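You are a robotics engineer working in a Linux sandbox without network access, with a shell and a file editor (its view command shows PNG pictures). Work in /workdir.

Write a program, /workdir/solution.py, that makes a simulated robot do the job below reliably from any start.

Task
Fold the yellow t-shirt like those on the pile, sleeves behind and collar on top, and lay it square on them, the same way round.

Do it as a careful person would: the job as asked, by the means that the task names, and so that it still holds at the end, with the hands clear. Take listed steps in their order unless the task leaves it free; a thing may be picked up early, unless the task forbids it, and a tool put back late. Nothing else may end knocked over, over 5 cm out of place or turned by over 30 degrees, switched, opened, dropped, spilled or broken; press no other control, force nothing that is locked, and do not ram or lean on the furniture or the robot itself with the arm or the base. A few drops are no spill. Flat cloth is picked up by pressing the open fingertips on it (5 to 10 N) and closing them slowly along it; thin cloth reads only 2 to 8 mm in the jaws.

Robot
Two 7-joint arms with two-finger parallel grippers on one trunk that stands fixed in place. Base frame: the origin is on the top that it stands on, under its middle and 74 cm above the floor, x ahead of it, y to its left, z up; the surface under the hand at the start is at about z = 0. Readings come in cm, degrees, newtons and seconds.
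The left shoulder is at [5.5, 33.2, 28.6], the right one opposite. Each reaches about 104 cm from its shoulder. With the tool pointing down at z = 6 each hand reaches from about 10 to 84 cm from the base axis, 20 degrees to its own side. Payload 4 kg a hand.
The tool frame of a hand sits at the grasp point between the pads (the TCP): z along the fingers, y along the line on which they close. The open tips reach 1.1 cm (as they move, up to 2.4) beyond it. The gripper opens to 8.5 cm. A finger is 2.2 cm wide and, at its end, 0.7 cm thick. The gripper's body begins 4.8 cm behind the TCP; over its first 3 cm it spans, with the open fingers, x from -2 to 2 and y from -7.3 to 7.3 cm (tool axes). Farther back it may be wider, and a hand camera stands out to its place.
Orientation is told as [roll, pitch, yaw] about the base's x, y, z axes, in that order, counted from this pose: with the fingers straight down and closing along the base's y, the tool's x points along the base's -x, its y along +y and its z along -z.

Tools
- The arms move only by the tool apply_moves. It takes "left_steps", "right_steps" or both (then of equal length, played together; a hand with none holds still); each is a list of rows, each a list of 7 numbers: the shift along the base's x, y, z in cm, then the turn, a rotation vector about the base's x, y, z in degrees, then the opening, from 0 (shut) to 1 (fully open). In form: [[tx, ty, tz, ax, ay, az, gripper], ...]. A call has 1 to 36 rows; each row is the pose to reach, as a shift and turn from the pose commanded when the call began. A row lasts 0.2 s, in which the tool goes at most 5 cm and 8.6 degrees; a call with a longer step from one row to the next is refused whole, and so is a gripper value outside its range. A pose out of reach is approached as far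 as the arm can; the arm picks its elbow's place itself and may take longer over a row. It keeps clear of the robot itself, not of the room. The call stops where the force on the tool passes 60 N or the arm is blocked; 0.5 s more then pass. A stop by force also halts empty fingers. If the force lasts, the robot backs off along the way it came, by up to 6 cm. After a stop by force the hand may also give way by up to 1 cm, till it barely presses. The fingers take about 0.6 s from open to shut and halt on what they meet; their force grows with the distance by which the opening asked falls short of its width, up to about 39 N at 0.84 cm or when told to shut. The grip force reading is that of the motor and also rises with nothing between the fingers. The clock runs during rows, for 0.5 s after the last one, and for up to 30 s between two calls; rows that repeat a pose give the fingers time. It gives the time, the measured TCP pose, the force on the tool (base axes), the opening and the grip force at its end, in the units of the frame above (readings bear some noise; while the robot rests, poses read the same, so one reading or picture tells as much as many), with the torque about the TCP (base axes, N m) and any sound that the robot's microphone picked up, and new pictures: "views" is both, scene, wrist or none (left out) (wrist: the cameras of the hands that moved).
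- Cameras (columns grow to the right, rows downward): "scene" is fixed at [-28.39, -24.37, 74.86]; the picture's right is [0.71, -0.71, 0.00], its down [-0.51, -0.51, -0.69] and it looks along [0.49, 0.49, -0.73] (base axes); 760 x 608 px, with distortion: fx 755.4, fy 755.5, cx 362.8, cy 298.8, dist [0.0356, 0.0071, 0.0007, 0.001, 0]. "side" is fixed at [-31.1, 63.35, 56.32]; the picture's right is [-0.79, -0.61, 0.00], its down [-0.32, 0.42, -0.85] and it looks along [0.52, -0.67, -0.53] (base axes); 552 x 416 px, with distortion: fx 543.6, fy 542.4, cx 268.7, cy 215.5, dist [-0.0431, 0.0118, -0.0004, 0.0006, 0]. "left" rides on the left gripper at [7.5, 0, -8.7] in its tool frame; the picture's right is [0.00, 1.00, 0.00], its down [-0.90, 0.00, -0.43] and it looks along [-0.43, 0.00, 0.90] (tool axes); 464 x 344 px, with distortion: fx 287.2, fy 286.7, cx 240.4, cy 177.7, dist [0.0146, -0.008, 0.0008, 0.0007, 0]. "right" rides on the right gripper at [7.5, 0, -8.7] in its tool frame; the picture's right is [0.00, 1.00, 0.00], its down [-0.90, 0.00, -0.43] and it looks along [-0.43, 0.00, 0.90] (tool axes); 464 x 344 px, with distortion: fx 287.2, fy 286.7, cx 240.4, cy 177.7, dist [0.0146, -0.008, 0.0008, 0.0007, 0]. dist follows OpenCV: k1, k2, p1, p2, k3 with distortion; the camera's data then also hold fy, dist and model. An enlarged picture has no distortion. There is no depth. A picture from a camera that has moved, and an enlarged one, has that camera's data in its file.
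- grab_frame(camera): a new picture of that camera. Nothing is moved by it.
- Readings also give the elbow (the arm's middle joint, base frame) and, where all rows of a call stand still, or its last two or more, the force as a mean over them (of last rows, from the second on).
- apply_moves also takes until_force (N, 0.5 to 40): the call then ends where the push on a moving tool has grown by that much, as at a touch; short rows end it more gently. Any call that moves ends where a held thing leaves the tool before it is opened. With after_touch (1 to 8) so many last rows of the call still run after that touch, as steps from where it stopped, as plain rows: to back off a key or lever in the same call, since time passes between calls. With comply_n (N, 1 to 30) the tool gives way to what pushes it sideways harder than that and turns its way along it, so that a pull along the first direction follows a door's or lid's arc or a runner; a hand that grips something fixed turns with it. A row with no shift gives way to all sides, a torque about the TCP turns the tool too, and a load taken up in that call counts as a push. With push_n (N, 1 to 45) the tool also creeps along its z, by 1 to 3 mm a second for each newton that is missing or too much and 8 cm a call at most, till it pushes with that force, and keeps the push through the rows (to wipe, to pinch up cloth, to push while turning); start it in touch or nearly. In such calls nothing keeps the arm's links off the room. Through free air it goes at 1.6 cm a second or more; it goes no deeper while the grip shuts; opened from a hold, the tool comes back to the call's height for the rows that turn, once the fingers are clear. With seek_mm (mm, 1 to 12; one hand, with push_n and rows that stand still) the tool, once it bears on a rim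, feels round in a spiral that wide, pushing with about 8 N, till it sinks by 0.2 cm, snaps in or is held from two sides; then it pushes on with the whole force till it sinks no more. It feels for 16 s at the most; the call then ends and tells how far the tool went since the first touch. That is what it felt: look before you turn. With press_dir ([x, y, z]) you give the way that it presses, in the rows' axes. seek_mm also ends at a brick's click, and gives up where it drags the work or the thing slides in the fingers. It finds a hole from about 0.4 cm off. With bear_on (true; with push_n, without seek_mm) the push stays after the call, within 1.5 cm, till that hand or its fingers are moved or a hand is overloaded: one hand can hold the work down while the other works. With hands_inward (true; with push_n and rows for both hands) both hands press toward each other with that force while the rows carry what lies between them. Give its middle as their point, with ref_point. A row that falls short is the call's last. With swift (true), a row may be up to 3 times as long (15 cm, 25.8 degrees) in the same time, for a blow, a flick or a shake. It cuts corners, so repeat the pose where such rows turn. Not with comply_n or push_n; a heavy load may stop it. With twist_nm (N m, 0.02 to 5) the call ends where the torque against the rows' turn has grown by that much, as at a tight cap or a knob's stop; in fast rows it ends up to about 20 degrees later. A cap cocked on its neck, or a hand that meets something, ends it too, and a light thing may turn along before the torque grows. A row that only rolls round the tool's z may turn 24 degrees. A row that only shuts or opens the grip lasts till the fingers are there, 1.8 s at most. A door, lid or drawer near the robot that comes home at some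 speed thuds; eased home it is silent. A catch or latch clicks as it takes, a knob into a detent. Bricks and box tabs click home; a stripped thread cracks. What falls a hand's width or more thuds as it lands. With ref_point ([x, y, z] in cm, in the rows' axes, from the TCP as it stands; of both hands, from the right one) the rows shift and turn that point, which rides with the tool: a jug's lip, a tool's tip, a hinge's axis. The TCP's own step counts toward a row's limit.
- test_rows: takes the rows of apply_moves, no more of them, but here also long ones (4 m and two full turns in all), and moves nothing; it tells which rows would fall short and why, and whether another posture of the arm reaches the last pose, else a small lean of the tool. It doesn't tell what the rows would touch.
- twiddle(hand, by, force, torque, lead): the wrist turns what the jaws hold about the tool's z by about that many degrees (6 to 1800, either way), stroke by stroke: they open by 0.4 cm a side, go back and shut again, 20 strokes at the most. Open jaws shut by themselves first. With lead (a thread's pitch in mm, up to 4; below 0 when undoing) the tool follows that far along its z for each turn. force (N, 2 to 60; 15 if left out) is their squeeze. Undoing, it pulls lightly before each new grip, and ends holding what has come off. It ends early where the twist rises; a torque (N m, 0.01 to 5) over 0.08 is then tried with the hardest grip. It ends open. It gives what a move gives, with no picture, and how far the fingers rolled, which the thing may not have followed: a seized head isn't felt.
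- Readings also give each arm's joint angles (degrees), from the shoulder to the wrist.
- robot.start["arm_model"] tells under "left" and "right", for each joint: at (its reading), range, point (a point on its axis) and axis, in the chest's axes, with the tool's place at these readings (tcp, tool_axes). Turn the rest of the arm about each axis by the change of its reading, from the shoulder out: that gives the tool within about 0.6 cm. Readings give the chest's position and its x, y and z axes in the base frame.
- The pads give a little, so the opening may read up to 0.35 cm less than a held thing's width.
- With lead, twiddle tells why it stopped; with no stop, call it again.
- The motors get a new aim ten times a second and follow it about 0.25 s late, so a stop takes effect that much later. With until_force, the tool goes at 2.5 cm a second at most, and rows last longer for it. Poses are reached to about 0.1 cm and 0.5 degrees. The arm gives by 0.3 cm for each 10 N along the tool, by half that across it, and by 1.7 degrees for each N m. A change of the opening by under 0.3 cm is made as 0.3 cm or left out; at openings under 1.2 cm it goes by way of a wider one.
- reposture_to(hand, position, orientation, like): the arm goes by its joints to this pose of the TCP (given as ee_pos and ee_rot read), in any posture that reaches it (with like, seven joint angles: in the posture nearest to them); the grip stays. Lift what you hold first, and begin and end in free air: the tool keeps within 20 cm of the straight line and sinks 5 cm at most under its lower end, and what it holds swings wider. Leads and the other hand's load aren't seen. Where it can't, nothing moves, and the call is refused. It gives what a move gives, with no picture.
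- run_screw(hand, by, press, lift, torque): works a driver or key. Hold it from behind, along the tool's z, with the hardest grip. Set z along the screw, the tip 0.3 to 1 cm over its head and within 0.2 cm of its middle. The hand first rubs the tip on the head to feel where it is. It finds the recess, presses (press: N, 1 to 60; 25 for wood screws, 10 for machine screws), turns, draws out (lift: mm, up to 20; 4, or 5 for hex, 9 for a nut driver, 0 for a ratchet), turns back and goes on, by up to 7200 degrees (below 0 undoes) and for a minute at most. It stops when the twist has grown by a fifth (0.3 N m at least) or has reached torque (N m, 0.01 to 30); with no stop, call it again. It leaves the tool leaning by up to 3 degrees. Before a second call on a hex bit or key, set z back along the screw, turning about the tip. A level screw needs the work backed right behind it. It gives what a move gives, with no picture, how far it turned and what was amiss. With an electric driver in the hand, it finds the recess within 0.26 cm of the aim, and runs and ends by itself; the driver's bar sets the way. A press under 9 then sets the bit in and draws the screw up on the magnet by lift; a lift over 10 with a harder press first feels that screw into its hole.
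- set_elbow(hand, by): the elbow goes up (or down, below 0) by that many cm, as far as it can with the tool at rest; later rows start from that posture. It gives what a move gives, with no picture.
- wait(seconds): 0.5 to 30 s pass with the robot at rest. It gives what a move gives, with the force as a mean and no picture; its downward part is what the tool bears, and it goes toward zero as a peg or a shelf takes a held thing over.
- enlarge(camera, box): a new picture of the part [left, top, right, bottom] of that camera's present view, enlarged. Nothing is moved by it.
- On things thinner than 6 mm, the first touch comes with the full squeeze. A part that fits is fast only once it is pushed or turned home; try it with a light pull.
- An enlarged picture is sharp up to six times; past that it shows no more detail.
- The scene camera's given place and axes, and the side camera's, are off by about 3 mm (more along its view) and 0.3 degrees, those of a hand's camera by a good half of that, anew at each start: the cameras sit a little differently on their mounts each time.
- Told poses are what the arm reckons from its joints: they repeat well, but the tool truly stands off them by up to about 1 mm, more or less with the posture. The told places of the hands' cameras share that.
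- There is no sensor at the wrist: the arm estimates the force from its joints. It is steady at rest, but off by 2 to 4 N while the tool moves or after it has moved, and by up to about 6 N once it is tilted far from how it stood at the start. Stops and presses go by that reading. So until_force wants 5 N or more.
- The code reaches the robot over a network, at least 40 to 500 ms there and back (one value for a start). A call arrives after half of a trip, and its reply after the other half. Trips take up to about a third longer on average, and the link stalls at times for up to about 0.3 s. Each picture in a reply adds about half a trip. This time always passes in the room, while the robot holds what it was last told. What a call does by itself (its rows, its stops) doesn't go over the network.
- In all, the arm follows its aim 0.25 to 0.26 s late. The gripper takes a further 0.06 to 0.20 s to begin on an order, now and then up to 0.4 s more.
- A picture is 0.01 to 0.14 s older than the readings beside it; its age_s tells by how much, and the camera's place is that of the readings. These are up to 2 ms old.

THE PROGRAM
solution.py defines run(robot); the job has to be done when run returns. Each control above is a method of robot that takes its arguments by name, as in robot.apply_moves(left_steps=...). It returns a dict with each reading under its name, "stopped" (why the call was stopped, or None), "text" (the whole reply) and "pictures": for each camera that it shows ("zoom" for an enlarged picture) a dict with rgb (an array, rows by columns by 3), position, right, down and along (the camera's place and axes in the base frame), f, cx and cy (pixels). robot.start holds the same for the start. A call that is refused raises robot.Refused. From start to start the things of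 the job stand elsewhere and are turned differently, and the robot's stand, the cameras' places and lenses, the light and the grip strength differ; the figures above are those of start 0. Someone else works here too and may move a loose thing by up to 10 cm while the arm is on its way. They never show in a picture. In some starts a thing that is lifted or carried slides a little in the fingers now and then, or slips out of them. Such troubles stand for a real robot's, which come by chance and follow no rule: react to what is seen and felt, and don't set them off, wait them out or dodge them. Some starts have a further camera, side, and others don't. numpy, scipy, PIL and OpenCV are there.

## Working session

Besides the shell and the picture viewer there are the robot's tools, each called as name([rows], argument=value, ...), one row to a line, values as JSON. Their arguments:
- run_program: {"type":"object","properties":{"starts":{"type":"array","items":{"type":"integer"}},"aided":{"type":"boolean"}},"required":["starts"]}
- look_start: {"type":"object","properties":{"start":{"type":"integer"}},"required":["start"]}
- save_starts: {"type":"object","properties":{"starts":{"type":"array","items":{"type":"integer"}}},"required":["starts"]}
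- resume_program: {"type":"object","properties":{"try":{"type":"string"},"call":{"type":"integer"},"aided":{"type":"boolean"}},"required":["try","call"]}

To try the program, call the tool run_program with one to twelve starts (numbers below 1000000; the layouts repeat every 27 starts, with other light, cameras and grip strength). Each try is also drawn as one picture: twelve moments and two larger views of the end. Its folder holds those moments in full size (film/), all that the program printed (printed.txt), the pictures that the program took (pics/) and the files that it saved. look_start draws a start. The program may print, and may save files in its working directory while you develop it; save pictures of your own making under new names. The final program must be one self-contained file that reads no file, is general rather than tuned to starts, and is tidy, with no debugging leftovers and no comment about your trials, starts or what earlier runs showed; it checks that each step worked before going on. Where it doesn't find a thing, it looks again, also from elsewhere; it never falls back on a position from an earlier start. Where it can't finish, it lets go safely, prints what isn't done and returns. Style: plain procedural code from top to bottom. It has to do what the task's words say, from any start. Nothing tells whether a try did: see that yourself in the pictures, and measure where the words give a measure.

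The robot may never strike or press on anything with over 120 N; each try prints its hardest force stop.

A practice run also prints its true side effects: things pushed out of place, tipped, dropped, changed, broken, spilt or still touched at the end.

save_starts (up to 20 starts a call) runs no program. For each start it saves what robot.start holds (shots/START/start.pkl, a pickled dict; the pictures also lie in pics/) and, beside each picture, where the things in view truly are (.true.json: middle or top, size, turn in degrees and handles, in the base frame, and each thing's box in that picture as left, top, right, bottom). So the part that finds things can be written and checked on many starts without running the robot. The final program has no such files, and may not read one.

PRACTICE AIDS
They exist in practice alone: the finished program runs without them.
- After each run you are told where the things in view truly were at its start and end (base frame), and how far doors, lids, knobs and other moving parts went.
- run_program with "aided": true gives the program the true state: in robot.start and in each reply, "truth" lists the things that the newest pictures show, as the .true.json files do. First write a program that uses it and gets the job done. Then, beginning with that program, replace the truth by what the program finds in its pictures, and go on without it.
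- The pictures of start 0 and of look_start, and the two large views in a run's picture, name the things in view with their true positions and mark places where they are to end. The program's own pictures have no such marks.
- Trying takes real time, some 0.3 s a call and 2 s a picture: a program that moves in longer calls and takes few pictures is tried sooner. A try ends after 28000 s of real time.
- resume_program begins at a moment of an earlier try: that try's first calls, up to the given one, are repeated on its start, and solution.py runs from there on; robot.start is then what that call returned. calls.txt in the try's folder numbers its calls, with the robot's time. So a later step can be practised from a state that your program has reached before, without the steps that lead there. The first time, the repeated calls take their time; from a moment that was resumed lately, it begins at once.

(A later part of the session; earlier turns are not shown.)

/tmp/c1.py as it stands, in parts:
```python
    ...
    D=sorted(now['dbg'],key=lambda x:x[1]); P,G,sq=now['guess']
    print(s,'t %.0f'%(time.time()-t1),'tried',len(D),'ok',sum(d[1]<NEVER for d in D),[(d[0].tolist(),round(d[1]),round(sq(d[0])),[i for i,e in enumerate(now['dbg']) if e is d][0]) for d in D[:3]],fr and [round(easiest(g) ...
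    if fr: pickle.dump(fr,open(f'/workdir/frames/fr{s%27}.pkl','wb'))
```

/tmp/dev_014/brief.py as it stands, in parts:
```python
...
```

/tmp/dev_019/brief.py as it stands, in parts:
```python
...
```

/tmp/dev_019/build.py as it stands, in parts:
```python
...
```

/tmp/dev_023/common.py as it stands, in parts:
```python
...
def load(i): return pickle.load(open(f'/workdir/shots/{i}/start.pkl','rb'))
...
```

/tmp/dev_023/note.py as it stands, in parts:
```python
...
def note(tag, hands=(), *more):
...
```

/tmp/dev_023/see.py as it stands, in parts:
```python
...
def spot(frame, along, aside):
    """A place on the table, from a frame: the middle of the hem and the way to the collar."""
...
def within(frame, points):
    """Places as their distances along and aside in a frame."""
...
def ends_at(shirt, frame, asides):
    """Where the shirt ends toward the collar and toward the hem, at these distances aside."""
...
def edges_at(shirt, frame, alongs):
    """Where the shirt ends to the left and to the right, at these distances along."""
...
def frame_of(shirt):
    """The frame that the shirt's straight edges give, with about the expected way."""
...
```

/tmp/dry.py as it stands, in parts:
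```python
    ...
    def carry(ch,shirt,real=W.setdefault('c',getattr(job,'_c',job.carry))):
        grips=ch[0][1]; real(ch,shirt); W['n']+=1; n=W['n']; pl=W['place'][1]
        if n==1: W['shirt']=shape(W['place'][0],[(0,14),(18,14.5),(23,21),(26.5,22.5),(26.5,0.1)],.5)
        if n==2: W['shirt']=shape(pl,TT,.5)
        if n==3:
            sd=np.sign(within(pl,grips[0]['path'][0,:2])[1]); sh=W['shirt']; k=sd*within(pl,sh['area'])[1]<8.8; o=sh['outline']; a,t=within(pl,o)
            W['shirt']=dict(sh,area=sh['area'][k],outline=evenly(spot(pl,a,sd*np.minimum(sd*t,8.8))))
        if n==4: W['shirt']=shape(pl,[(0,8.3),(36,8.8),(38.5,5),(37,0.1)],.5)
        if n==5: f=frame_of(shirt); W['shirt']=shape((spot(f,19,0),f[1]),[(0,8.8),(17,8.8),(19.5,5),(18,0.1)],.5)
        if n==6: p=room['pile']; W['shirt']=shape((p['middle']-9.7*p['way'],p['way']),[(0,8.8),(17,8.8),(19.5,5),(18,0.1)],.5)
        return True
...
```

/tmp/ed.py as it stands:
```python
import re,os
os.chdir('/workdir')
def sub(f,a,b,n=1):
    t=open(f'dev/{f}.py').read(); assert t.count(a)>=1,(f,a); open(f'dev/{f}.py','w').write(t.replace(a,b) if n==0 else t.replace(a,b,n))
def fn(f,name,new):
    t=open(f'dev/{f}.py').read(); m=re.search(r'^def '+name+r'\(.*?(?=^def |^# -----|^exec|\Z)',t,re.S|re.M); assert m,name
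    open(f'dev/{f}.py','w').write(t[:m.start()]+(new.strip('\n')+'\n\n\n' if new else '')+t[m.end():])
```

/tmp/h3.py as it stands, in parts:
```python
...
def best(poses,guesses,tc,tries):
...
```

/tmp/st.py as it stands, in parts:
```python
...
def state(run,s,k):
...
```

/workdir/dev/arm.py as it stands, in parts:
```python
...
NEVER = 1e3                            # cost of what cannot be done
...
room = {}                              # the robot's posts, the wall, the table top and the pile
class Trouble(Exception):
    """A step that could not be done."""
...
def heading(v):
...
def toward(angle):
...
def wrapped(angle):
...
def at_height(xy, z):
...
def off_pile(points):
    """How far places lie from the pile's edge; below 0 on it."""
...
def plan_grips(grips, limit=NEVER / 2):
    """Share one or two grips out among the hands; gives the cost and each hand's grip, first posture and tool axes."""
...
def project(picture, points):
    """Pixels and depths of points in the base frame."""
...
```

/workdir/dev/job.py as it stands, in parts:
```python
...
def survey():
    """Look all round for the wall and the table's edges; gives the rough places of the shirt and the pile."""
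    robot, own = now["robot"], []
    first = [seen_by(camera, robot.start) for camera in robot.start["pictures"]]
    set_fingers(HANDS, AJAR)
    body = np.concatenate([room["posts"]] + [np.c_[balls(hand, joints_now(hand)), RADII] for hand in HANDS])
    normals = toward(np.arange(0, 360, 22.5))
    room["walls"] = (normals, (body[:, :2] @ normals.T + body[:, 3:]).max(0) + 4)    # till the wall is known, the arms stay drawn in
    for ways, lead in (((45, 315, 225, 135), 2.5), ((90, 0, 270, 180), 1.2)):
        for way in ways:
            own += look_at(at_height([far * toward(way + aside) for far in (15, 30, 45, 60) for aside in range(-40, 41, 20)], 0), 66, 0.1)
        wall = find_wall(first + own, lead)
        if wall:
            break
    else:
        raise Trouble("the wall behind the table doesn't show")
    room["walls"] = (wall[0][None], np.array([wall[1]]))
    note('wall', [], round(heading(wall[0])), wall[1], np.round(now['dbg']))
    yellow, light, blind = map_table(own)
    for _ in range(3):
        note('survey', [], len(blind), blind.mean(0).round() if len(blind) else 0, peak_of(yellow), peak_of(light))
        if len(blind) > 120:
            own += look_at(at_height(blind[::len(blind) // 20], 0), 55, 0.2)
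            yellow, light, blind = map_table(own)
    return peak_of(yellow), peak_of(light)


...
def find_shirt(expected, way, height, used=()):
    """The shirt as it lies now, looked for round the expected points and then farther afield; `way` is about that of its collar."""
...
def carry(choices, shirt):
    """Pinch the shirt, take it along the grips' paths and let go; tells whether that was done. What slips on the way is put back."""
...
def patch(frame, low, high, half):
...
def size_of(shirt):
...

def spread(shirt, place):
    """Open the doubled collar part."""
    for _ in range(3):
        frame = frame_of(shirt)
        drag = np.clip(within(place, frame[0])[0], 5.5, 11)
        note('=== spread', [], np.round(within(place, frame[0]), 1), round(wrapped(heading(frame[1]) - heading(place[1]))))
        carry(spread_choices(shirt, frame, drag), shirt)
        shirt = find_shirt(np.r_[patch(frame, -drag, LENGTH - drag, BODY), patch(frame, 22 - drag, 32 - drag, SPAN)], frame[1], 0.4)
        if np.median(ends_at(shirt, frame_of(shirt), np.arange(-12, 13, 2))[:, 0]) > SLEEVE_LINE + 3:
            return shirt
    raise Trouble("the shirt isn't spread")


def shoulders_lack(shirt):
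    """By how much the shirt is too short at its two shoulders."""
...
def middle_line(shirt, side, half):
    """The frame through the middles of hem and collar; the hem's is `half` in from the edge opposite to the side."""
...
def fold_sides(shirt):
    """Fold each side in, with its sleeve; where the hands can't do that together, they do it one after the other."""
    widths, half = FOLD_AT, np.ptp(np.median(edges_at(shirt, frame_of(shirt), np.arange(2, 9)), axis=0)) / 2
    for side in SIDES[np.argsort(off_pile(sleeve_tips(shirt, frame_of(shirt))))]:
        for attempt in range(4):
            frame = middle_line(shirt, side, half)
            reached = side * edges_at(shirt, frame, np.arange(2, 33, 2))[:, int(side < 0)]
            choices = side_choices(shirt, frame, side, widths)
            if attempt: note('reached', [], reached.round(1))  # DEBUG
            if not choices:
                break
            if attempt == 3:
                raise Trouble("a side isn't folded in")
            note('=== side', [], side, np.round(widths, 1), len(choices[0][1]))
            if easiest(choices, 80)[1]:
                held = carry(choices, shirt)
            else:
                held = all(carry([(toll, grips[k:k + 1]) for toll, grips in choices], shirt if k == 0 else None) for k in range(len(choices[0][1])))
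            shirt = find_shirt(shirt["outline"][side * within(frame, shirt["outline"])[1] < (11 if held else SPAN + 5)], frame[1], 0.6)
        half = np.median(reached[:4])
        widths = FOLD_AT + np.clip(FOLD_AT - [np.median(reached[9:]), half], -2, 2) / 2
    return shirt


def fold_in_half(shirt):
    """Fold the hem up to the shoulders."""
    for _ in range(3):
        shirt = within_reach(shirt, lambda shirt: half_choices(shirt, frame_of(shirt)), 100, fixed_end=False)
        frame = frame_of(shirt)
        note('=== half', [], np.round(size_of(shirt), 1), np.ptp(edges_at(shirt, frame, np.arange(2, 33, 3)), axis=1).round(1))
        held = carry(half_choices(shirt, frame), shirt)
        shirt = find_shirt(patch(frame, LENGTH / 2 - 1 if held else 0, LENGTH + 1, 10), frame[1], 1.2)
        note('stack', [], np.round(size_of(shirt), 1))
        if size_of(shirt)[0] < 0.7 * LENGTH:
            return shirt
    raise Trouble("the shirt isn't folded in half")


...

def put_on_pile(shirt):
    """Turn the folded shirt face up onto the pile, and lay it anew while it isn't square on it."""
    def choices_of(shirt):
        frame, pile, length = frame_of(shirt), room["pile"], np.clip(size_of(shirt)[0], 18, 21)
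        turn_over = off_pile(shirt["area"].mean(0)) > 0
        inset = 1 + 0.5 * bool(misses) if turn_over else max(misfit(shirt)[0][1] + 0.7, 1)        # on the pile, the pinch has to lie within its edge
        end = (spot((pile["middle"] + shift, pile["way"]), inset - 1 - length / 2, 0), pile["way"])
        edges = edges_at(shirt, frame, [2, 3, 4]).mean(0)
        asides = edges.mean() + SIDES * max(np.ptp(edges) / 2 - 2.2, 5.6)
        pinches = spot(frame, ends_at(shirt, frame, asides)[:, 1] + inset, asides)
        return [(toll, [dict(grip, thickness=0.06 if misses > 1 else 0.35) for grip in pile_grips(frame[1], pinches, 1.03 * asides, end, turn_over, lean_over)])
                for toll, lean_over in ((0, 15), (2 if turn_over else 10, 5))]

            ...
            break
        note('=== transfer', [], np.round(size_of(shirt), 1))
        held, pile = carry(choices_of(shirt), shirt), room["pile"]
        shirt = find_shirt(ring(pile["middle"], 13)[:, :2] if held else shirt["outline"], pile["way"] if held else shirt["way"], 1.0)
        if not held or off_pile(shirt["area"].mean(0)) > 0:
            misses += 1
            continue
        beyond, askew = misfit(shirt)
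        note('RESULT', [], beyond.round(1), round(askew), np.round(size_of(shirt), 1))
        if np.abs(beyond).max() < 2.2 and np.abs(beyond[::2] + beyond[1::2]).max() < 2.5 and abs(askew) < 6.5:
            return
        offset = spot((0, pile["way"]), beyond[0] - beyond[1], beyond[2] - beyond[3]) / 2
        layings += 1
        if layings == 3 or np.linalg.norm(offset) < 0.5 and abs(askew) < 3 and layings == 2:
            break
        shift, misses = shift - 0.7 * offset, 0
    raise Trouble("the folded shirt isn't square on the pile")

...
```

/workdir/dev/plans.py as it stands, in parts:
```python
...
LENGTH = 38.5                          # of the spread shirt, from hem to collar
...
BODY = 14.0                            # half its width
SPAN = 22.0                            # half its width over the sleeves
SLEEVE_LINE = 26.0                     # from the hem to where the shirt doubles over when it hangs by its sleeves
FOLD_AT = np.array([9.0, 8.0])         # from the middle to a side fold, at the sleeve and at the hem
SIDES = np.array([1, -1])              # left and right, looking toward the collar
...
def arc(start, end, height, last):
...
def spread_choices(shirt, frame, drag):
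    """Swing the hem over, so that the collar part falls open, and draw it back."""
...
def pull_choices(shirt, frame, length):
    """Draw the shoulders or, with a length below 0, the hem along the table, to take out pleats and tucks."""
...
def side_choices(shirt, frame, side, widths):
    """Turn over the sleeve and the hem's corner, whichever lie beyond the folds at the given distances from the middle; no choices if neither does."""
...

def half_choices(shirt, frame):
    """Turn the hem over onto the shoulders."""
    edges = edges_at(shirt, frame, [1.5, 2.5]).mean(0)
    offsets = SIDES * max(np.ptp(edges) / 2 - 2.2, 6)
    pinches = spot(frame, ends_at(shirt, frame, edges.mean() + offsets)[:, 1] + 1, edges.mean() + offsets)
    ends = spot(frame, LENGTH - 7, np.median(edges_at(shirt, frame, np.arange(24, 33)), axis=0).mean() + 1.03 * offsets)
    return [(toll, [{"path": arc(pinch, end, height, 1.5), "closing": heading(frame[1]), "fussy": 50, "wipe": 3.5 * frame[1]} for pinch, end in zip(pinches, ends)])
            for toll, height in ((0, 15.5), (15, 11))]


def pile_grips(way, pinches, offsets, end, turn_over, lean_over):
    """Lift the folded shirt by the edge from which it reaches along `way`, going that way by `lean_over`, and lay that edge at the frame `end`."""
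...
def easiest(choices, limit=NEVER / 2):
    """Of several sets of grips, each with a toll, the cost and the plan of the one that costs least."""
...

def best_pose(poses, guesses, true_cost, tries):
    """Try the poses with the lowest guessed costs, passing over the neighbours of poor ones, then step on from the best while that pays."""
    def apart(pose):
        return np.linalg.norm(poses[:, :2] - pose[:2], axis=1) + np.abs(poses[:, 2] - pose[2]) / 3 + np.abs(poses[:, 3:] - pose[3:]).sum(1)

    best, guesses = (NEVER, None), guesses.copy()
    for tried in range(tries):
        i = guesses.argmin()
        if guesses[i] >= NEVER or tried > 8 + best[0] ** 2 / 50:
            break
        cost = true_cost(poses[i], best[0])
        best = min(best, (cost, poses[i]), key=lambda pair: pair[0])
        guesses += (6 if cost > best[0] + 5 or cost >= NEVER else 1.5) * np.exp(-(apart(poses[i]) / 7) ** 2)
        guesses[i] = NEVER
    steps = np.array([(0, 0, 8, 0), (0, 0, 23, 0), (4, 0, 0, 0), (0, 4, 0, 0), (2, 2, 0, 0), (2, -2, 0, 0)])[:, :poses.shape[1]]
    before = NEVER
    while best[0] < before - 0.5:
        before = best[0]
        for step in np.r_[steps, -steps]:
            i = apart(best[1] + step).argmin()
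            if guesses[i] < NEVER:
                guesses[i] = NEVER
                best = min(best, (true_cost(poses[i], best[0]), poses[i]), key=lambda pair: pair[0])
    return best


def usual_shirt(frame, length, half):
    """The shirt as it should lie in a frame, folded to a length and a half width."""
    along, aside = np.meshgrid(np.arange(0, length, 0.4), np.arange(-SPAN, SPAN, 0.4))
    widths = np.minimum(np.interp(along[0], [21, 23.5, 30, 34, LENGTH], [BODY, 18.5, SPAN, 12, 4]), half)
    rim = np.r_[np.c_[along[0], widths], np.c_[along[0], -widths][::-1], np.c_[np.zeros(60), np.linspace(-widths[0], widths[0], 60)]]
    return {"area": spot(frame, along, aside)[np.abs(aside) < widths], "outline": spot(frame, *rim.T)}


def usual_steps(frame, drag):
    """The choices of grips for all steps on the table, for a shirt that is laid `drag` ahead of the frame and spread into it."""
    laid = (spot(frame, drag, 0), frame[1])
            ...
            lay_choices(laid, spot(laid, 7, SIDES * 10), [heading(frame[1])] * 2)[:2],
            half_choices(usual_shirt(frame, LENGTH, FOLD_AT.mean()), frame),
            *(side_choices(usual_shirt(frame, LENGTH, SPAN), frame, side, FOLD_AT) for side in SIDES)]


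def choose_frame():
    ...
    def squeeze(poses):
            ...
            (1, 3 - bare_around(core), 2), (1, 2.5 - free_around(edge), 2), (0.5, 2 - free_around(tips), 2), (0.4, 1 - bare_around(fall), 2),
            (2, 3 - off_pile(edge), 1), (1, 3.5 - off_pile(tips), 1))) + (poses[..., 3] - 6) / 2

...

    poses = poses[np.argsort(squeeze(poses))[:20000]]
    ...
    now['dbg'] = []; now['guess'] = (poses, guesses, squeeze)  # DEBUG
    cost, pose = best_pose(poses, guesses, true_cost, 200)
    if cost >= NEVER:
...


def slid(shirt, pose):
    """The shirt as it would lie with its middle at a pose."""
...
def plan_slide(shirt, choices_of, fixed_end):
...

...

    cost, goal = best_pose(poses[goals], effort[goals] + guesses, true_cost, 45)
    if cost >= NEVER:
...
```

View /workdir/dev/v.png

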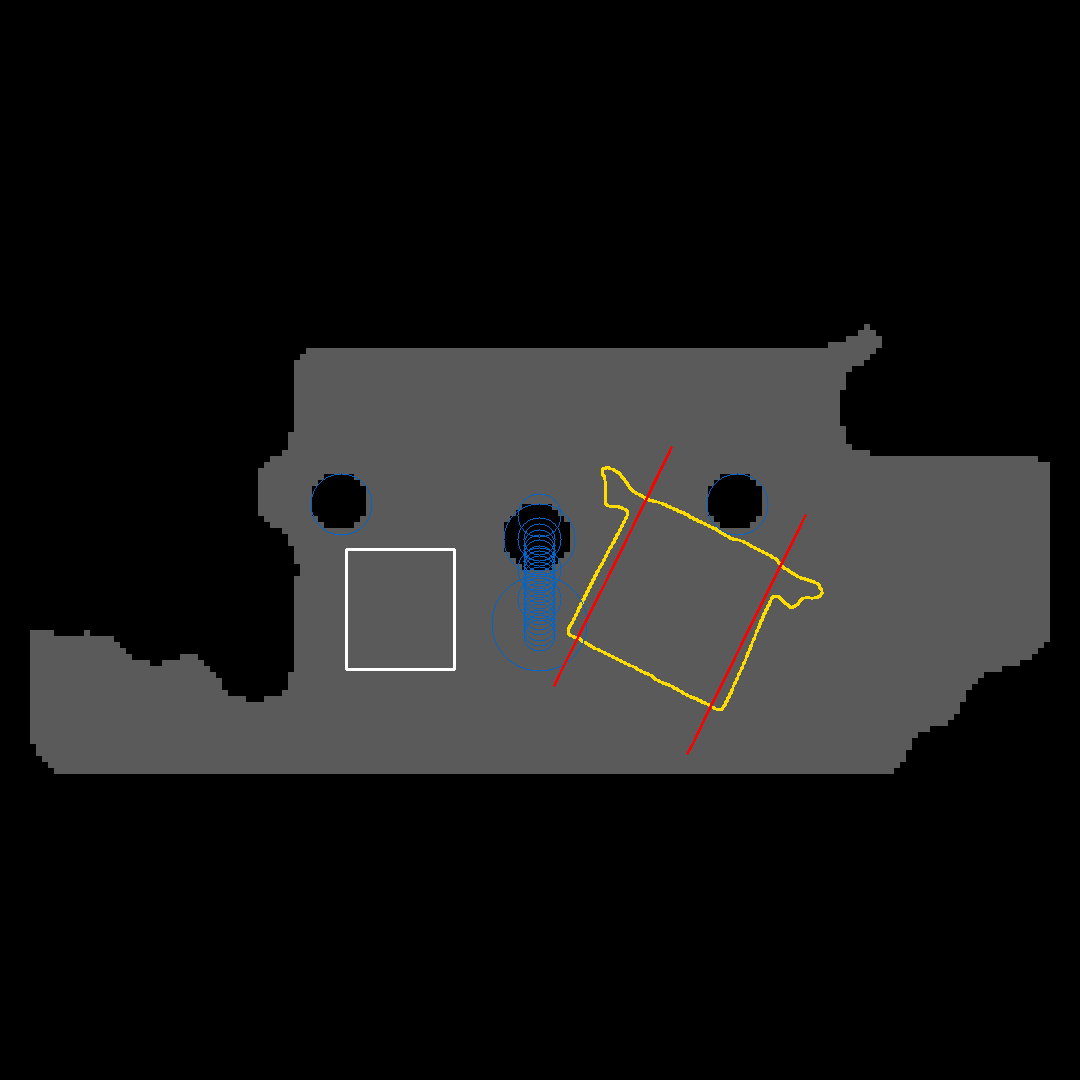

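```bash
cd /workdir; export OMP_NUM_THREADS=1 OPENBLAS_NUM_THREADS=1; python dev/brief.py 027 '' 657 663 668 660; cat > /tmp/h5.py <<'E'
from st import *
sh=state('027',670,-1); fr=frame_of(sh)
print('pull',easiest(pull_choices(sh,fr,-4.5))[0]); s2=slid(sh,np.r_[sh['area'].mean(0)-4.5*fr[1],0]); print('spread after',easiest(spread_choices(s2,frame_of(s2),5.7))[0])
o=[]
for s in (657,663,668,660):
    n=len(glob.glob(f'/workdir/runs/027_start{s}/state*.pkl'))
    ks=[k for k in range(2,n) if (lambda z:z[0]>33 and z[1]>36)(size_of(state('027',s,k)))]
    laid,place=pickle.load(open(f'/workdir/frames/fr{s%27}.pkl','rb'))
    row=[]
    for k,side in ((ks[-1],-1),(ks[-1]+1,1)):
        sh=state('027',s,k); fr=frame_of(sh); 
        if side==-1: half=np.ptp(np.median(edges_at(sh, fr, np.arange(2, 9)), axis=0)) / 2
        if s==660: side=-side
        fr=middle_line(sh,side,half); ch=side_choices(sh,fr,side,FOLD_AT)
        print(s,side,'off',np.round(within(place,fr[0]),1),round(wrapped(heading(fr[1])-heading(place[1]))),'corner off pile',off_pile(spot(fr,1,side*14)).round(1),'planned',off_pile(spot(place,1,side*14)).round(1),[(round(t),round(plan_grips(g)[0])) for t,g in ch])
        px=7; c=spot(place,19,0); ga=np.arange(32,-32,-1/px)
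        pl=spot((c,place[1]),ga[:,None]+0*ga,ga+0*ga[:,None]); uv=project(sh['pictures'][0],at_height(pl,0.4))[0].astype(np.float32); v=cv2.remap(sh['pictures'][0]['rgb'],uv,None,cv2.INTER_LINEAR)
        to=lambda q:((32-np.stack(within((c,place[1]),np.asarray(q)[...,:2])[::-1],-1))*px).astype(np.int32)
        t=open(f'/workdir/runs/027_start{s}/log.txt').read().split('=== side')[1+(k!=ks[-1])]
        for m in re.findall(r"'(?:left|right)': \((\[[^\]]*\])",re.findall(r'\] plan \S+ (.*)',t.split('carried')[0])[-1]): cv2.circle(v,tuple(to(eval(m)).tolist()),4,(255,0,0),-1)
        cv2.polylines(v,[to(patch(place,0,36,14)[[0,1,2,3]])],True,(0,0,255),1); p=room['pile']
        cv2.polylines(v,[to(spot((p['middle'],p['way']),np.array([1,1,-1,-1])*10,np.array([1,-1,-1,1])*9))],True,(255,0,255),1)
        row.append(v)
    o.append(np.vstack(row))
cv2.imwrite('/workdir/dev/v.png',np.hstack(o)[...,::-1])
E
cd /tmp; python h5.py
```

```text
# 657 9 [1591s t=551.8] place [25 -3] 60 6.0 [15, 12, 8, 14, 19] | reach 1000.0 | slide plan 10.6 2.8 [8 -15 0] [34 5 180] 1.4 | reach 9.4 | === lay 0.88 | laid 27.8 43.9 print 0 [-1.1 -1.4] | === spread [4.9 -1.4] 3 | spread size [37.1 43.1] [0 1.2] True ahead -0.4 | flat size [37.1 43.1] [0 1.2] False | === side -1 [9 8] 2 | === side 1 [9.3 8.3] 2 | reach 8.3 | === half [37 17.2] [16.4 16.5 17.1 17.3 17.4 17.2 16.8 16.5 16.3 16.2 15.7] | stack [19.7 17.9] | reach 1000.0 | slide plan 9.1 5.2 [28 1 0] [26 -9 -165] 2.4 | reach 3.7 | === transfer [19.6 18.1] | RESULT [0.1 -0.8 -0.9 0.6] -4 [19.2 18 ]
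# 660 12 [1647s t=600.9] place [25 1] -142 6.0 [9, 8, 1000, 5, 19] | reach 1000.0 | slide plan 10.9 4.7 [13 -14 0] [29 4 15] 1.3 | reach 5.9 | === lay 0.74 | laid 26.3 43.1 print 0 [1.4 1.5] | === spread [7.4 1.5] -4 | spread size [35.9 38.8] [0.8 1.9] True ahead 0.4 | flat size [35.9 38.8] [0.8 1.9] False | === side 1 [9 8] 2 | === side -1 [9 7.7] 2 | reach 1000.0 | slide plan 9.9 1.0 [27 0 0] [21 12 -90] 0.4 | reach 27.0 | === half [35.8 19.2] [16 16.5 17.2 17.6 17.8 17.8 17.8 17.9 18.3 19.3 19.4] | stack [18.3 19.2] | reach 1000.0 | slide plan 8.9 4.4 [15 19 0] [23 1 45] 0.5 | reach 5.0 | === transfer [18.2 18.9] | RESULT [-0.1 -0.6 1 -0.3] 3 [19.2 18.9]
# 663 15 [1851s t=584.0] place [25 -3] 60 6.0 [11, 11, 7, 14, 6] | reach 60.8 | slide plan 9.8 2.7 [5 -15 0] [33 5 180] 1.5 | reach 8.2 | === lay 0.69 | laid 27.8 43.5 print 0 [-1 -0.1] | === spread [5 -0.1] 2 | spread size [36 43.4] [1.1 2.1] True ahead -2.7 | === pull 2.8 | spread size [36.9 43.6] [0.4 1.1] True ahead 0.5 | flat size [36.9 43.6] [0.4 1.1] False | === side -1 [9 8] 2 | === side 1 [9.2 8.3] 2 | reach 6.4 | === half [37.7 17.8] [15.8 16.3 16.9 17.4 17.7 17.9 17.9 17.7 17.5 17.5 17.2] | stack [19.1 18.3] | reach 56.6 | slide plan 8.5 5.5 [30 3 0] [28 -11 -165] 1.8 | reach 3.1 | === transfer [19.2 18.1] | RESULT [0.4 -0.3 2.1 0.1] 2 [20.2 21 ]
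# 668 20 [1799s t=520.8] place [25 -5] 60 6.0 [18, 11, 8, 11, 7] | reach 1000.0 | slide plan 8.1 2.7 [7 -15 0] [29 1 180] 1.5 | reach 7.4 | === lay 0.72 | laid 26.9 44.6 print 0 [-0.7 -1 ] | === spread [5.3 -1 ] 1 | spread size [36.8 39.5] [-0.1 1.6] True ahead 1.0 | flat size [36.8 39.5] [-0.1 1.6] False | === side -1 [9 8] 2 | === side 1 [9.2 8 ] 2 | === side 1 [9.2 8 ] 1 | reach 6.9 | === half [37.7 18.3] [15.7 16.6 17.5 18 18.2 18.1 18 17.6 17.6 17.9 17.8] | stack [20.2 18.5] | reach 13.3 | === transfer [20.2 18.5] | RESULT [-0.3 0.9 1.4 0.1] 3 [21 19.8]
pull 10.408026527116975
spread after 54.941956491083765
657 -1 off [-0.4 -1.2] 4 corner off pile 1.8 planned 3.1 [(5, 18), (13, 18), (12, 21), (22, 17), (29, 16)]
657 1 off [-1.   4.9] 2 corner off pile 35.5 planned 30.4 [(0, 0), (8, 0), (8, 0), (18, 0), (25, 0)]
663 -1 off [ 0.5 -2.8] 2 corner off pile 1.8 planned 4.7 [(2, 17), (10, 17), (11, 17), (21, 18), (30, 16)]
663 1 off [0.3 3.1] 7 corner off pile 35.7 planned 32.4 [(0, 0), (8, 0), (8, 0), (18, 0), (25, 0)]
668 -1 off [ 1.  -2.1] 4 corner off pile 3.1 planned 5.9 [(0, 18), (8, 18), (8, 18), (18, 18), (40, 17)]
668 1 off [0.5 2.3] -3 corner off pile 30.0 planned 28.1 [(7, 32), (15, 22), (13, 10), (23, 5), (25, 34)]
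660 1 off [0.3 2.1] -5 corner off pile 7.1 planned 9.4 [(0, 5), (8, 10), (8, 9), (18, 8), (25, 17)]
660 -1 off [-0.4 -2. ] -5 corner off pile 35.5 planned 33.0 [(0, 1), (8, 0), (8, 1), (18, 0), (25, 1)]
```

View /workdir/dev/v.png

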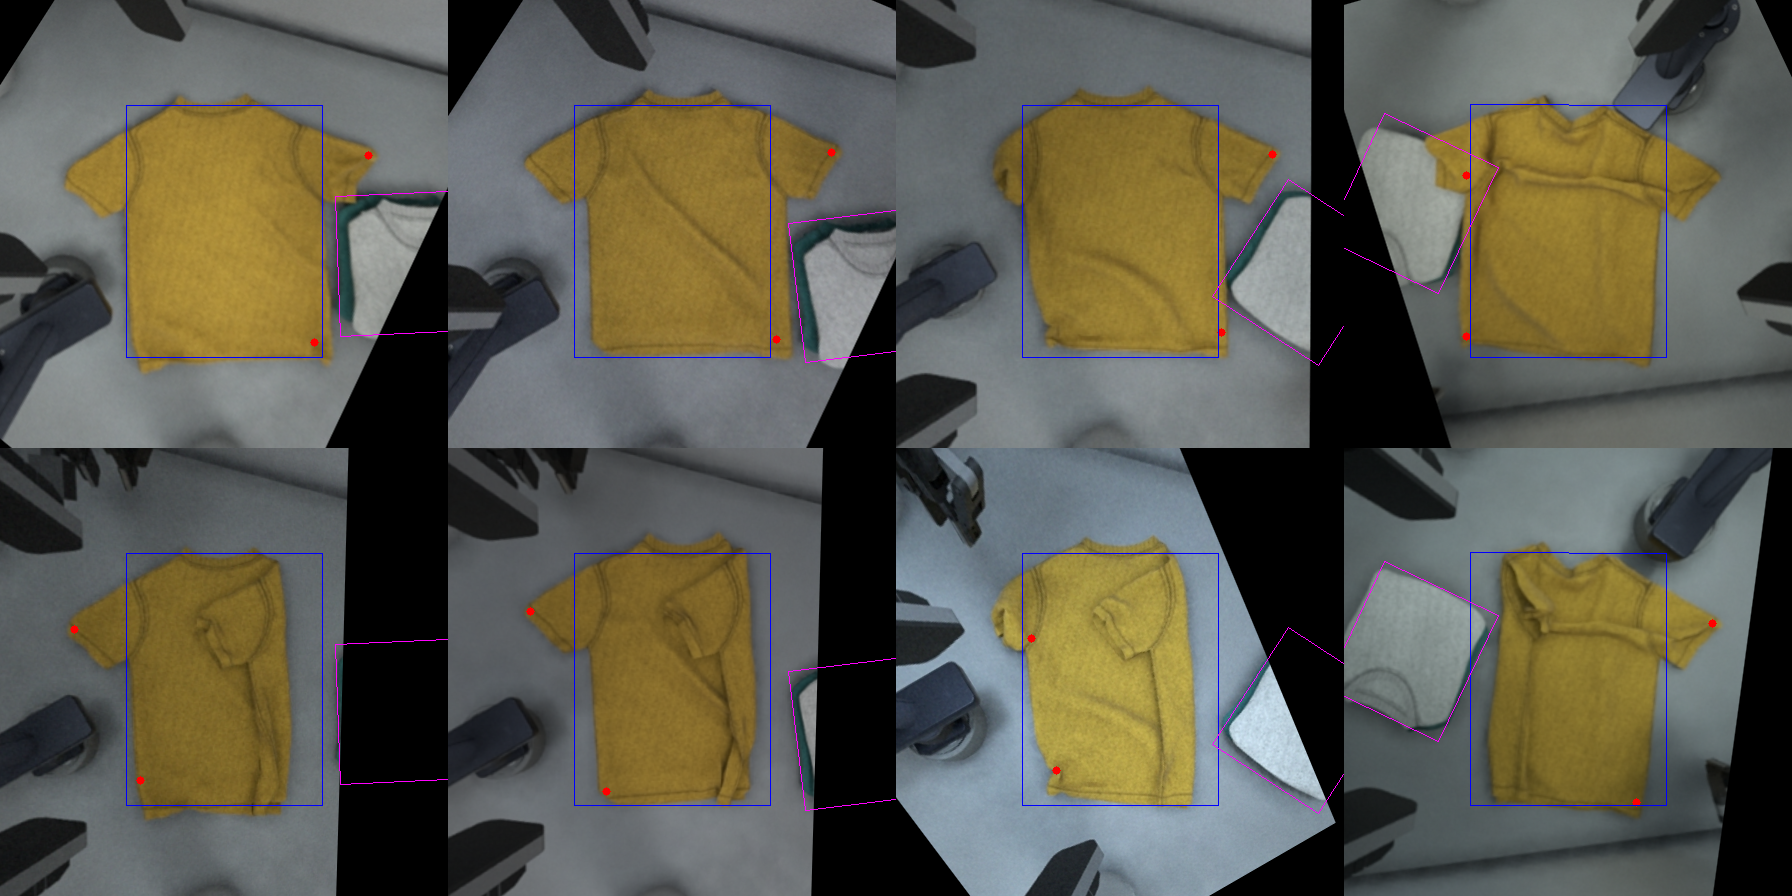

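```bash
cd /workdir; export OMP_NUM_THREADS=1 OPENBLAS_NUM_THREADS=1; cat > /tmp/h6.py <<'E'
import sys,glob,re,pickle; sys.path.insert(0,'/workdir/dev')
from see import *
for r in sys.argv[1:]:
  for d in sorted(glob.glob(f'/workdir/runs/{r}_start*'),key=lambda d:int(d.split('start')[-1])%27):
    t=open(d+'/log.txt').read(); m=re.search(r'\] place \[\s*(\S+?)\s+(\S+?)\s*\] (\S+) (\S+)',t)
    if not m: continue
    w=toward(float(m[3])); place=(np.array([float(m[1]),float(m[2])])-19.25*w,w); out=[]
    for f in sorted(glob.glob(d+'/state*.pkl')):
        tag,sh,rm,Y,more=pickle.load(open(f,'rb')); room.update(rm); fr=frame_of(sh); a,s=within(fr,sh['area'])
        if np.ptp(s)<36 or a.max()<24: continue
        C=np.array(Y['own_corners'])[:2,:2]; al,asd=within(place,C)
        out.append('%s hem %4.1f,%4.1f w%.0f rot%3.0f neck %4.1f'%('L' if a.max()<31 else 'S',al.mean(),asd.mean(),np.ptp(asd),wrapped(heading(fr[1])-heading(w)),within(place,np.array(Y['neck'][:2]))[1]))
    print(d[-3:],'%2d'%(int(d.split('start')[-1])%27),' | '.join(out))
E
python /tmp/h6.py 023 027
```

```text
621  0 L hem  7.9,-1.0 w29 rot -3 neck -0.8 | S hem  0.9,-0.6 w29 rot -5 neck -3.0
623  2 L hem  8.6,-1.9 w27 rot  2 neck  1.9 | S hem -0.1,-2.2 w26 rot  1 neck  0.6
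625  4 L hem  5.8,-2.8 w28 rot  4 neck  1.3 | S hem -1.5,-3.7 w24 rot  3 neck  0.4 | S hem  2.9,-2.5 w25 rot  0 neck  0.6
627  6 L hem 10.1,-0.8 w29 rot -0 neck  0.7 | S hem  0.1,-0.9 w28 rot -0 neck -0.2
629  8 L hem  6.6,-2.7 w29 rot  7 neck  3.0 | S hem -0.2,-3.6 w28 rot  7 neck  3.5 | L hem -2.3,-4.5 w28 rot  3 neck  1.3 | S hem  0.8,-3.4 w28 rot  6 neck  1.6
632 11 L hem  6.0, 0.2 w28 rot -1 neck  0.7 | S hem -0.2,-0.6 w27 rot -1 neck -0.8
633 12 L hem  8.5, 2.4 w29 rot -0 neck  4.2 | S hem  1.7, 1.3 w22 rot -3 neck  2.5
634 13 L hem  7.3,-1.6 w28 rot  0 neck  0.3 | S hem  0.7,-1.6 w27 rot  1 neck -0.0
639 18 L hem  7.6,-1.1 w30 rot -1 neck  0.2 | S hem  0.1,-0.6 w28 rot -1 neck  0.4
643 22 L hem  9.7,-1.7 w29 rot  7 neck  3.4 | S hem  3.6,-4.6 w24 rot  7 neck  3.6 | L hem  8.7,-9.9 w23 rot 24 neck  4.2 | L hem 21.8, 5.6 w16 rot -3 neck -10.8 | L hem 12.9,10.3 w14 rot-15 neck -4.9
645 24 L hem 10.6,-1.3 w29 rot -5 neck -2.3 | S hem  0.5,-0.2 w28 rot -6 neck -3.5
647 26 L hem  9.2,-0.4 w26 rot  1 neck  1.4 | S hem -0.3,-1.0 w28 rot  0 neck  0.7
648  0 L hem  6.8, 1.6 w29 rot  7 neck  6.0 | S hem -1.5, 2.5 w28 rot 10 neck  9.7 | S hem  1.1, 4.3 w29 rot  8 neck  9.9
649  1 L hem  6.5, 0.0 w29 rot  4 neck  3.4 | S hem -0.1, 0.1 w28 rot  4 neck  4.9 | S hem  3.3,-0.2 w29 rot  4 neck  4.9
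651  3 L hem  6.6,-1.6 w30 rot  3 neck  1.9 | S hem  0.3,-1.8 w29 rot  3 neck  2.2
657  9 L hem  5.5,-1.9 w27 rot  3 neck  1.5 | S hem -1.0,-0.4 w26 rot  3 neck  1.8
660 12 L hem  7.9, 2.0 w29 rot -5 neck  1.1 | S hem  0.3, 1.5 w26 rot -5 neck -0.9
662 14 L hem  5.0,-1.3 w28 rot  1 neck  0.9 | S hem -1.8,-1.2 w28 rot  1 neck  0.5
663 15 L hem  6.2,-1.2 w27 rot  2 neck  1.4 | S hem -3.0,-4.6 w24 rot  5 neck -1.1 | S hem  1.5,-3.4 w26 rot  2 neck -0.7
665 17 L hem  8.3,-0.2 w29 rot  7 neck  4.2 | S hem -2.8,-3.9 w21 rot  9 neck  8.5 | S hem  6.0,-0.6 w26 rot 14 neck 10.1 | S hem -1.1,-2.7 w26 rot 14 neck  8.0
668 20 L hem  6.9,-2.1 w25 rot  1 neck  0.5 | S hem  0.8,-3.1 w24 rot  1 neck  1.0
669 21 L hem  9.6,-0.3 w28 rot 10 neck  6.1 | S hem  1.2,-0.7 w28 rot 11 neck  7.3
670 22 L hem 10.2, 1.4 w29 rot  4 neck  5.1
672 24 L hem  6.0,-1.2 w28 rot -1 neck  0.5 | S hem -0.5,-0.6 w27 rot -3 neck  0.5 | S hem  6.6, 1.4 w28 rot -5 neck -1.2 | S hem -1.7, 2.3 w29 rot -4 neck  0.2
```

```bash
cd /workdir; cp -r dev /tmp/dev_027; export OMP_NUM_THREADS=1 OPENBLAS_NUM_THREADS=1; cat > /tmp/e1.py <<'E'
from ed import *
sub('plans','FOLD_AT = np.array([9.0, 8.0]) ','FOLD_AT = np.array([8.6, 6.8]) ')
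fn('plans','half_choices','''
def half_choices(shirt, frame):
    """Turn the hem over onto the shoulders."""
    edges, middle, choices = edges_at(shirt, frame, [1.5, 2.5]).mean(0), np.median(edges_at(shirt, frame, np.arange(24, 33)), axis=0).mean(), []
    for toll, nearest, height in ((0, 4.6, 15.5), (8, 5.6, 15.5), (18, 5.6, 11)):
        offsets = SIDES * max(np.ptp(edges) / 2 - 2.4, nearest)
        pinches = spot(frame, ends_at(shirt, frame, edges.mean() + offsets)[:, 1] + 1, edges.mean() + offsets)
        choices.append((toll, [{"path": arc(pinch, end, height, 1.5), "closing": heading(frame[1]), "fussy": 50, "wipe": 3.5 * frame[1]}
                               for pinch, end in zip(pinches, spot(frame, LENGTH - 6, middle + 1.03 * offsets))]))
    return choices
''')
sub('plans','def best_pose(poses, guesses, true_cost, tries):','def best_pose(poses, guesses, true_cost):')
sub('plans','for tried in range(tries):','for tried in range(200):')
sub('plans','true_cost, 200)','true_cost)'); sub('plans','true_cost, 45)','true_cost)')
sub('plans','np.minimum(np.interp(along[0], [21, 23.5, 30, 34, LENGTH], [BODY, 18.5, SPAN, 12, 4]), half)','np.minimum(np.interp(along[0], [21, 23.5, 30, 34, LENGTH], [BODY, 18.5, SPAN, 12, 4]), half)')
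sub('plans','usual_shirt(frame, LENGTH, FOLD_AT.mean())','usual_shirt(frame, LENGTH, FOLD_AT[1])')
sub('plans','''(2, 3 - off_pile(edge), 1), (1,''','''(2, 3 - off_pile(edge), 1), (3, 6 - off_pile(edge[..., :2, :]), 1), (1,''')
fn('job','spread','''
def spread(shirt, place):
    """Open the doubled collar part; where there is no room for the swing, draw the shirt back first."""
    for _ in range(4):
        frame = frame_of(shirt)
        drag = np.clip(within(place, frame[0])[0], 5.5, 11)
        note('=== spread', [], np.round(within(place, frame[0]), 1), round(wrapped(heading(frame[1]) - heading(place[1]))))
        choices = spread_choices(shirt, frame, drag)
        carry(choices if easiest(choices)[1] else pull_choices(shirt, frame, -4), shirt)
        shirt = find_shirt(np.r_[patch(frame, -drag, LENGTH - drag, BODY), patch(frame, 22 - drag, 32 - drag, SPAN)], frame[1], 0.4)
        if np.median(ends_at(shirt, frame_of(shirt), np.arange(-12, 13, 2))[:, 0]) > SLEEVE_LINE + 3:
            return shirt
    raise Trouble("the shirt isn't spread")
''')
sub('job','np.clip(size_of(shirt)[0], 18, 21)\n        turn_over = off_pile(shirt["area"].mean(0)) > 0\n','size_of(shirt)[0]\n        turn_over = off_pile(shirt["area"].mean(0)) > 0\n        length = np.clip(length + 1.5 * turn_over, 19.5, 21.5)        # the pinch draws the upper layer out a little\n')
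sub('job','''def put_on_pile(shirt):''','''def sticking_out(shirt):
    """How far anything stands out from the folded shirt's sides."""
    edges = SIDES * edges_at(shirt, frame_of(shirt), np.arange(1, 18))
    return (edges.max(0) - np.median(edges, axis=0)).max()


def put_on_pile(shirt):''')
sub('job',"round(askew), np.round(size_of(shirt), 1))","round(askew), np.round(size_of(shirt), 1), 'out', round(sticking_out(shirt), 1))")
sub('job',"< 2.5 and abs(askew) < 6.5:","< 2.5 and abs(askew) < 6.5 and sticking_out(shirt) < 1.5:")
E
python /tmp/e1.py; cat > /tmp/h7.py <<'E'
import sys,glob,re,pickle; sys.path.insert(0,'/workdir/dev')
from job import *
for r in sys.argv[1:]:
  for d in sorted(glob.glob(f'/workdir/runs/{r}_start*'),key=lambda d:int(d.split('start')[-1])%27):
    tag,sh,rm,Y,more=pickle.load(open(sorted(glob.glob(d+'/state*.pkl'))[-1],'rb')); room.update(rm)
    if off_pile(sh['area'].mean(0))>0: continue
    E=SIDES*edges_at(sh,frame_of(sh),np.arange(1,18))
    print(d[-3:],round(sticking_out(sh),1),E[::2,0].round(1),E[::2,1].round(1))
E
python /tmp/h7.py 027; sed -i 's/round(sq(d\[0\]))/round(float(sq(d[0])))/' /tmp/c1.py; cd /tmp; time (python c1.py 9 15 20 12 2 4 > o1.txt & python c1.py 6 11 13 26 0 3 > o2.txt; wait); cat o1.txt o2.txt
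```

```text
648 0.7 [ 8.6  9.1  9.1  9.2  9.4  9.6 10.2  9.9 10. ] [9.2 9.  9.2 9.2 9.5 9.7 9.6 9.3 8.9]
649 0.8 [ 8.6  8.8  8.6  9.1  9.3  9.8 10.1 10.1  9.7] [8.9 8.9 9.1 9.1 9.3 9.5 9.6 9.3 8.6]
657 0.7 [8.6 8.7 9.1 9.3 9.2 8.6 8.6 8.4 8.4] [8.  8.9 8.9 9.  9.  8.8 8.6 8.3 7.9]
660 0.5 [8.7 9.  9.2 8.9 9.1 9.4 9.6 9.5 9.1] [8.9 9.3 9.  9.  9.2 9.4 9.4 9.2 9. ]
662 0.6 [8.3 8.4 8.5 8.7 9.  9.2 9.3 9.3 9.2] [8.8 8.6 8.6 8.7 9.  9.2 9.4 8.9 7.9]
663 1.0 [ 8.   9.7 10.2 10.5 10.7 10.1  7.7  7.5  7.4] [10.2 10.2 10.1 10.2 10.3 10.5 10.5 10.4 10.3]
665 1.1 [ 8.   9.   8.8  9.5  9.9 10.4 10.6  9.9  7.8] [9.1 9.2 9.4 9.5 9.7 9.7 9.6 9.5 9.4]
668 0.6 [ 7.6  8.6  9.1  9.6  9.7  9.8 10.2  9.7  8.8] [9.7 9.8 9.7 9.6 9.7 9.9 9.9 9.8 9.7]
669 1.7 [ 8.7  9.2  9.3  9.4  9.7 10.2 10.8 11.3 11.3] [9.  9.1 9.2 9.4 9.5 9.8 9.7 9.5 9. ]
672 0.5 [8.3 8.7 8.7 8.7 9.2 9.1 9.3 9.5 9.3] [8.4 8.4 8.7 8.9 9.2 9.3 9.1 8.7 8.2]
9 t 77 tried 141 ok 5 [([25.0, -5.0, 60.0, 6.0], 78, 23, 116), ([25.0, -3.0, 60.0, 6.0], 78, 13, 3), ([23.0, -5.0, 60.0, 9.5], 82, 8, 7)] [14, 9, 10, 12, 10]
15 t 61 tried 84 ok 6 [([25.0, -3.0, 60.0, 6.0], 57, 3, 4), ([27.0, -5.0, 52.5, 6.0], 59, 15, 33), ([25.0, -5.0, 52.5, 9.5], 60, 8, 14)] [12, 11, 10, 14, 6]
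20 t 63 tried 98 ok 4 [([25.0, -5.0, 60.0, 6.0], 63, 8, 2), ([25.0, -3.0, 60.0, 6.0], 64, 5, 6), ([23.0, -5.0, 60.0, 6.0], 79, 3, 1)] [16, 12, 10, 12, 6]
12 t 101 tried 210 ok 2 [([25.0, 1.0, 217.5, 6.0], 187, 73, 35), ([-17.0, 33.0, 37.5, 6.0], 188, 37, 34), ([-23.0, 39.0, 120.0, 6.0], 1000, 0, 21)] [11, 10, 63, 7, 23]
2 t 103 tried 183 ok 5 [([23.0, -5.0, 60.0, 9.5], 90, 17, 13), ([25.0, -3.0, 52.5, 9.5], 95, 16, 16), ([23.0, -5.0, 60.0, 6.0], 98, 15, 3)] [17, 15, 12, 19, 11]
4 t 58 tried 87 ok 3 [([25.0, -5.0, 60.0, 6.0], 58, 10, 3), ([25.0, -3.0, 60.0, 6.0], 59, 5, 1), ([23.0, -5.0, 60.0, 6.0], 77, 3, 0)] [11, 9, 10, 12, 6]
6 t 110 tried 201 ok 3 [([25.0, -3.0, 52.5, 9.5], 95, 16, 15), ([23.0, -3.0, 60.0, 6.0], 103, 9, 2), ([21.0, -7.0, 60.0, 9.5], 122, 12, 1)] [20, 10, 17, 23, 9]
11 t 97 tried 182 ok 6 [([23.0, -5.0, 60.0, 9.5], 90, 15, 18), ([25.0, -3.0, 52.5, 9.5], 93, 14, 13), ([25.0, -3.0, 60.0, 6.0], 93, 22, 75)] [18, 15, 12, 19, 12]
13 t 58 tried 61 ok 4 [([29.0, -5.0, 52.5, 6.0], 46, 4, 4), ([25.0, -5.0, 60.0, 6.0], 47, 0, 3), ([27.0, -5.0, 60.0, 6.0], 49, 2, 1)] [9, 3, 10, 13, 7]
26 t 108 tried 211 ok 3 [([25.0, -3.0, 52.5, 9.5], 102, 21, 13), ([23.0, -3.0, 60.0, 6.0], 106, 11, 0), ([25.0, -3.0, 60.0, 9.5], 106, 29, 200)] [21, 9, 17, 23, 11]
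0 t 86 tried 81 ok 10 [([-25.0, 21.0, 60.0, 6.0], 45, 0, 74), ([-25.0, 21.0, 52.5, 6.0], 45, 0, 75), ([-27.0, 23.0, 60.0, 6.0], 46, 0, 66)] [11, 10, 9, 4, 11]
3 t 88 tried 78 ok 11 [([-25.0, 21.0, 60.0, 6.0], 45, 0, 74), ([-25.0, 21.0, 52.5, 6.0], 45, 0, 75), ([-27.0, 23.0, 60.0, 6.0], 46, 0, 66)] [11, 10, 9, 4, 11]
real	9m18.034s
user	16m59.775s
sys	0m2.058s
```

```bash
cd /workdir; export OMP_NUM_THREADS=1 OPENBLAS_NUM_THREADS=1; cat > /tmp/e2.py <<'E'
from ed import *
fn('job','sticking_out','''
def sticking_out(shirt):
    """The largest step in the folded shirt's sides, as where a lower layer peeps out."""
    edges = edges_at(shirt, frame_of(shirt), np.arange(2, size_of(shirt)[0] - 3, 0.5))
    return np.abs(edges[4:] - edges[:-4]).max()
''')
E
python /tmp/e2.py; python /tmp/h7.py 027 023 | cut -c1-8 | tr '\n' ' '; cd /tmp; time (python c1.py 17 22 > o1.txt & python c1.py 21 18 7 > o2.txt; wait); cat o1.txt o2.txt; cd /workdir; python dev/build.py
```

```text
648 0.6  649 0.5  657 0.7  660 0.4  662 0.7  663 2.3  665 2.1  668 1.4  669 0.7  672 0.4  621 0.6  623 0.6  625 1.9  627 0.5  629 0.6  632 0.9  633 1.5  634 0.4  639 0.2  645 3.1  647 0.3  17 t 100 tried 83 ok 12 [([-25.0, 21.0, 52.5, 6.0], 44, 0, 72), ([-25.0, 21.0, 60.0, 6.0], 44, 0, 71), ([-27.0, 23.0, 60.0, 6.0], 45, 0, 63)] [9, 9, 9, 4, 13]
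22 t 30 tried 212 ok 2 [([-15.0, -23.0, 330.0, 9.5], 273, 49, 200), ([-15.0, -23.0, 322.5, 9.5], 298, 36, 137), ([-15.0, -27.0, 90.0, 6.0], 1000, 0, 5)] [64, 50, 55, 15, 40]
21 t 95 tried 83 ok 10 [([-25.0, 23.0, 52.5, 6.0], 44, 0, 73), ([-27.0, 25.0, 52.5, 6.0], 45, 0, 79), ([-25.0, 19.0, 52.5, 6.0], 47, 0, 65)] [10, 9, 9, 7, 10]
18 t 141 tried 217 ok 2 [([-19.0, -21.0, 315.0, 6.0], 105, 7, 205), ([-19.0, -21.0, 322.5, 6.0], 106, 3, 14), ([-21.0, -15.0, 150.0, 6.0], 1000, 0, 1)] [21, 29, 17, 17, 14]
7 t 68 tried 50 ok 10 [([29.0, 11.0, 172.5, 6.0], 31, 0, 39), ([29.0, 7.0, 172.5, 6.0], 34, 4, 36), ([29.0, 7.0, 165.0, 6.0], 37, 2, 10)] [8, 3, 8, 3, 9]
1579 lines
real	5m9.756s
user	7m19.194s
sys	0m0.812s
```

```bash
cd /workdir; cat > /tmp/e3.py <<'E'
from ed import *
sub('plans','for tried in range(200):','for tried in range(700):')
sub('plans','if guesses[i] >= NEVER or tried > 8 + best[0] ** 2 / 50:','if guesses[i] >= NEVER or best[0] < NEVER and tried > min(8 + best[0] ** 2 / 50, 200):')
E
python /tmp/e3.py; python dev/build.py; export OMP_NUM_THREADS=1 OPENBLAS_NUM_THREADS=1; cd /tmp; (python dry.py 9 > o1.txt & python dry.py 3 > o2.txt; wait); cat o1.txt o2.txt
```

```text
1579 lines
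Not done: a side isn't folded in
9 9 13s 48 hops [12s t=166.2] TROUBLE a side isn't folded in 
     slide plan 9.2 3.2 [  8. -15.   0.] [ 32.   1. 195.] 2.2 | plan 0.8 | plan 6.5 | plan 16.6 | plan 11.3 | plan 13.0 | plan 0.8 | plan 0.1
Not done: a side isn't folded in
3 3 20s 116 hops [18s t=299.6] TROUBLE a side isn't folded in 
     slide plan 11.3 3.7 [-15.  13.   0.] [-23.  23. 120.] 5.0 | plan 2.5 | plan 7.3 | plan 12.9 | plan 10.6 | plan 2.9 | plan 0.3 | plan 0.7
```

```bash
export OMP_NUM_THREADS=1 OPENBLAS_NUM_THREADS=1; cd /tmp; sed -i 's/\[(0,8.3),(36,8.8)/[(0,7.0),(36,8.8)/; s/\[1\]<8.8; o=/[1]<7.8; o=/; s/np.minimum(sd\*t,8.8)/np.minimum(sd*t,7.8)/' dry.py; (python dry.py 9 > o1.txt & python dry.py 3 > o2.txt; wait); cat o1.txt o2.txt
```

```text
9 9 21s 52 hops 
     slide plan 9.2 3.2 [  8. -15.   0.] [ 32.   1. 195.] 2.2 | plan 0.8 | plan 6.5 | plan 16.6 | plan 11.3 | plan 12.7 | plan 9.6 | slide plan 9.1 5.4 [29.  3.  0.] [  27.   -7. -165.] 2.1 | plan 0.5 | plan 3.6 | RESULT [0.1 0.5 0.3 0.3] 0 [19.4 17.7] out 0.0
3 3 37s 93 hops 
     slide plan 11.3 3.7 [-15.  13.   0.] [-23.  23. 120.] 5.0 | plan 2.5 | plan 7.3 | plan 12.9 | plan 10.6 | plan 3.6 | plan 8.4 | slide plan 35.0 8.4 [-21.  29.   0.] [-17.  11. 195.] 4.4 | plan 3.1 | plan 26.7 | RESULT [-0.   0.3  0.2  0.3] 0 [19.3 17.8] out 0.1
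```

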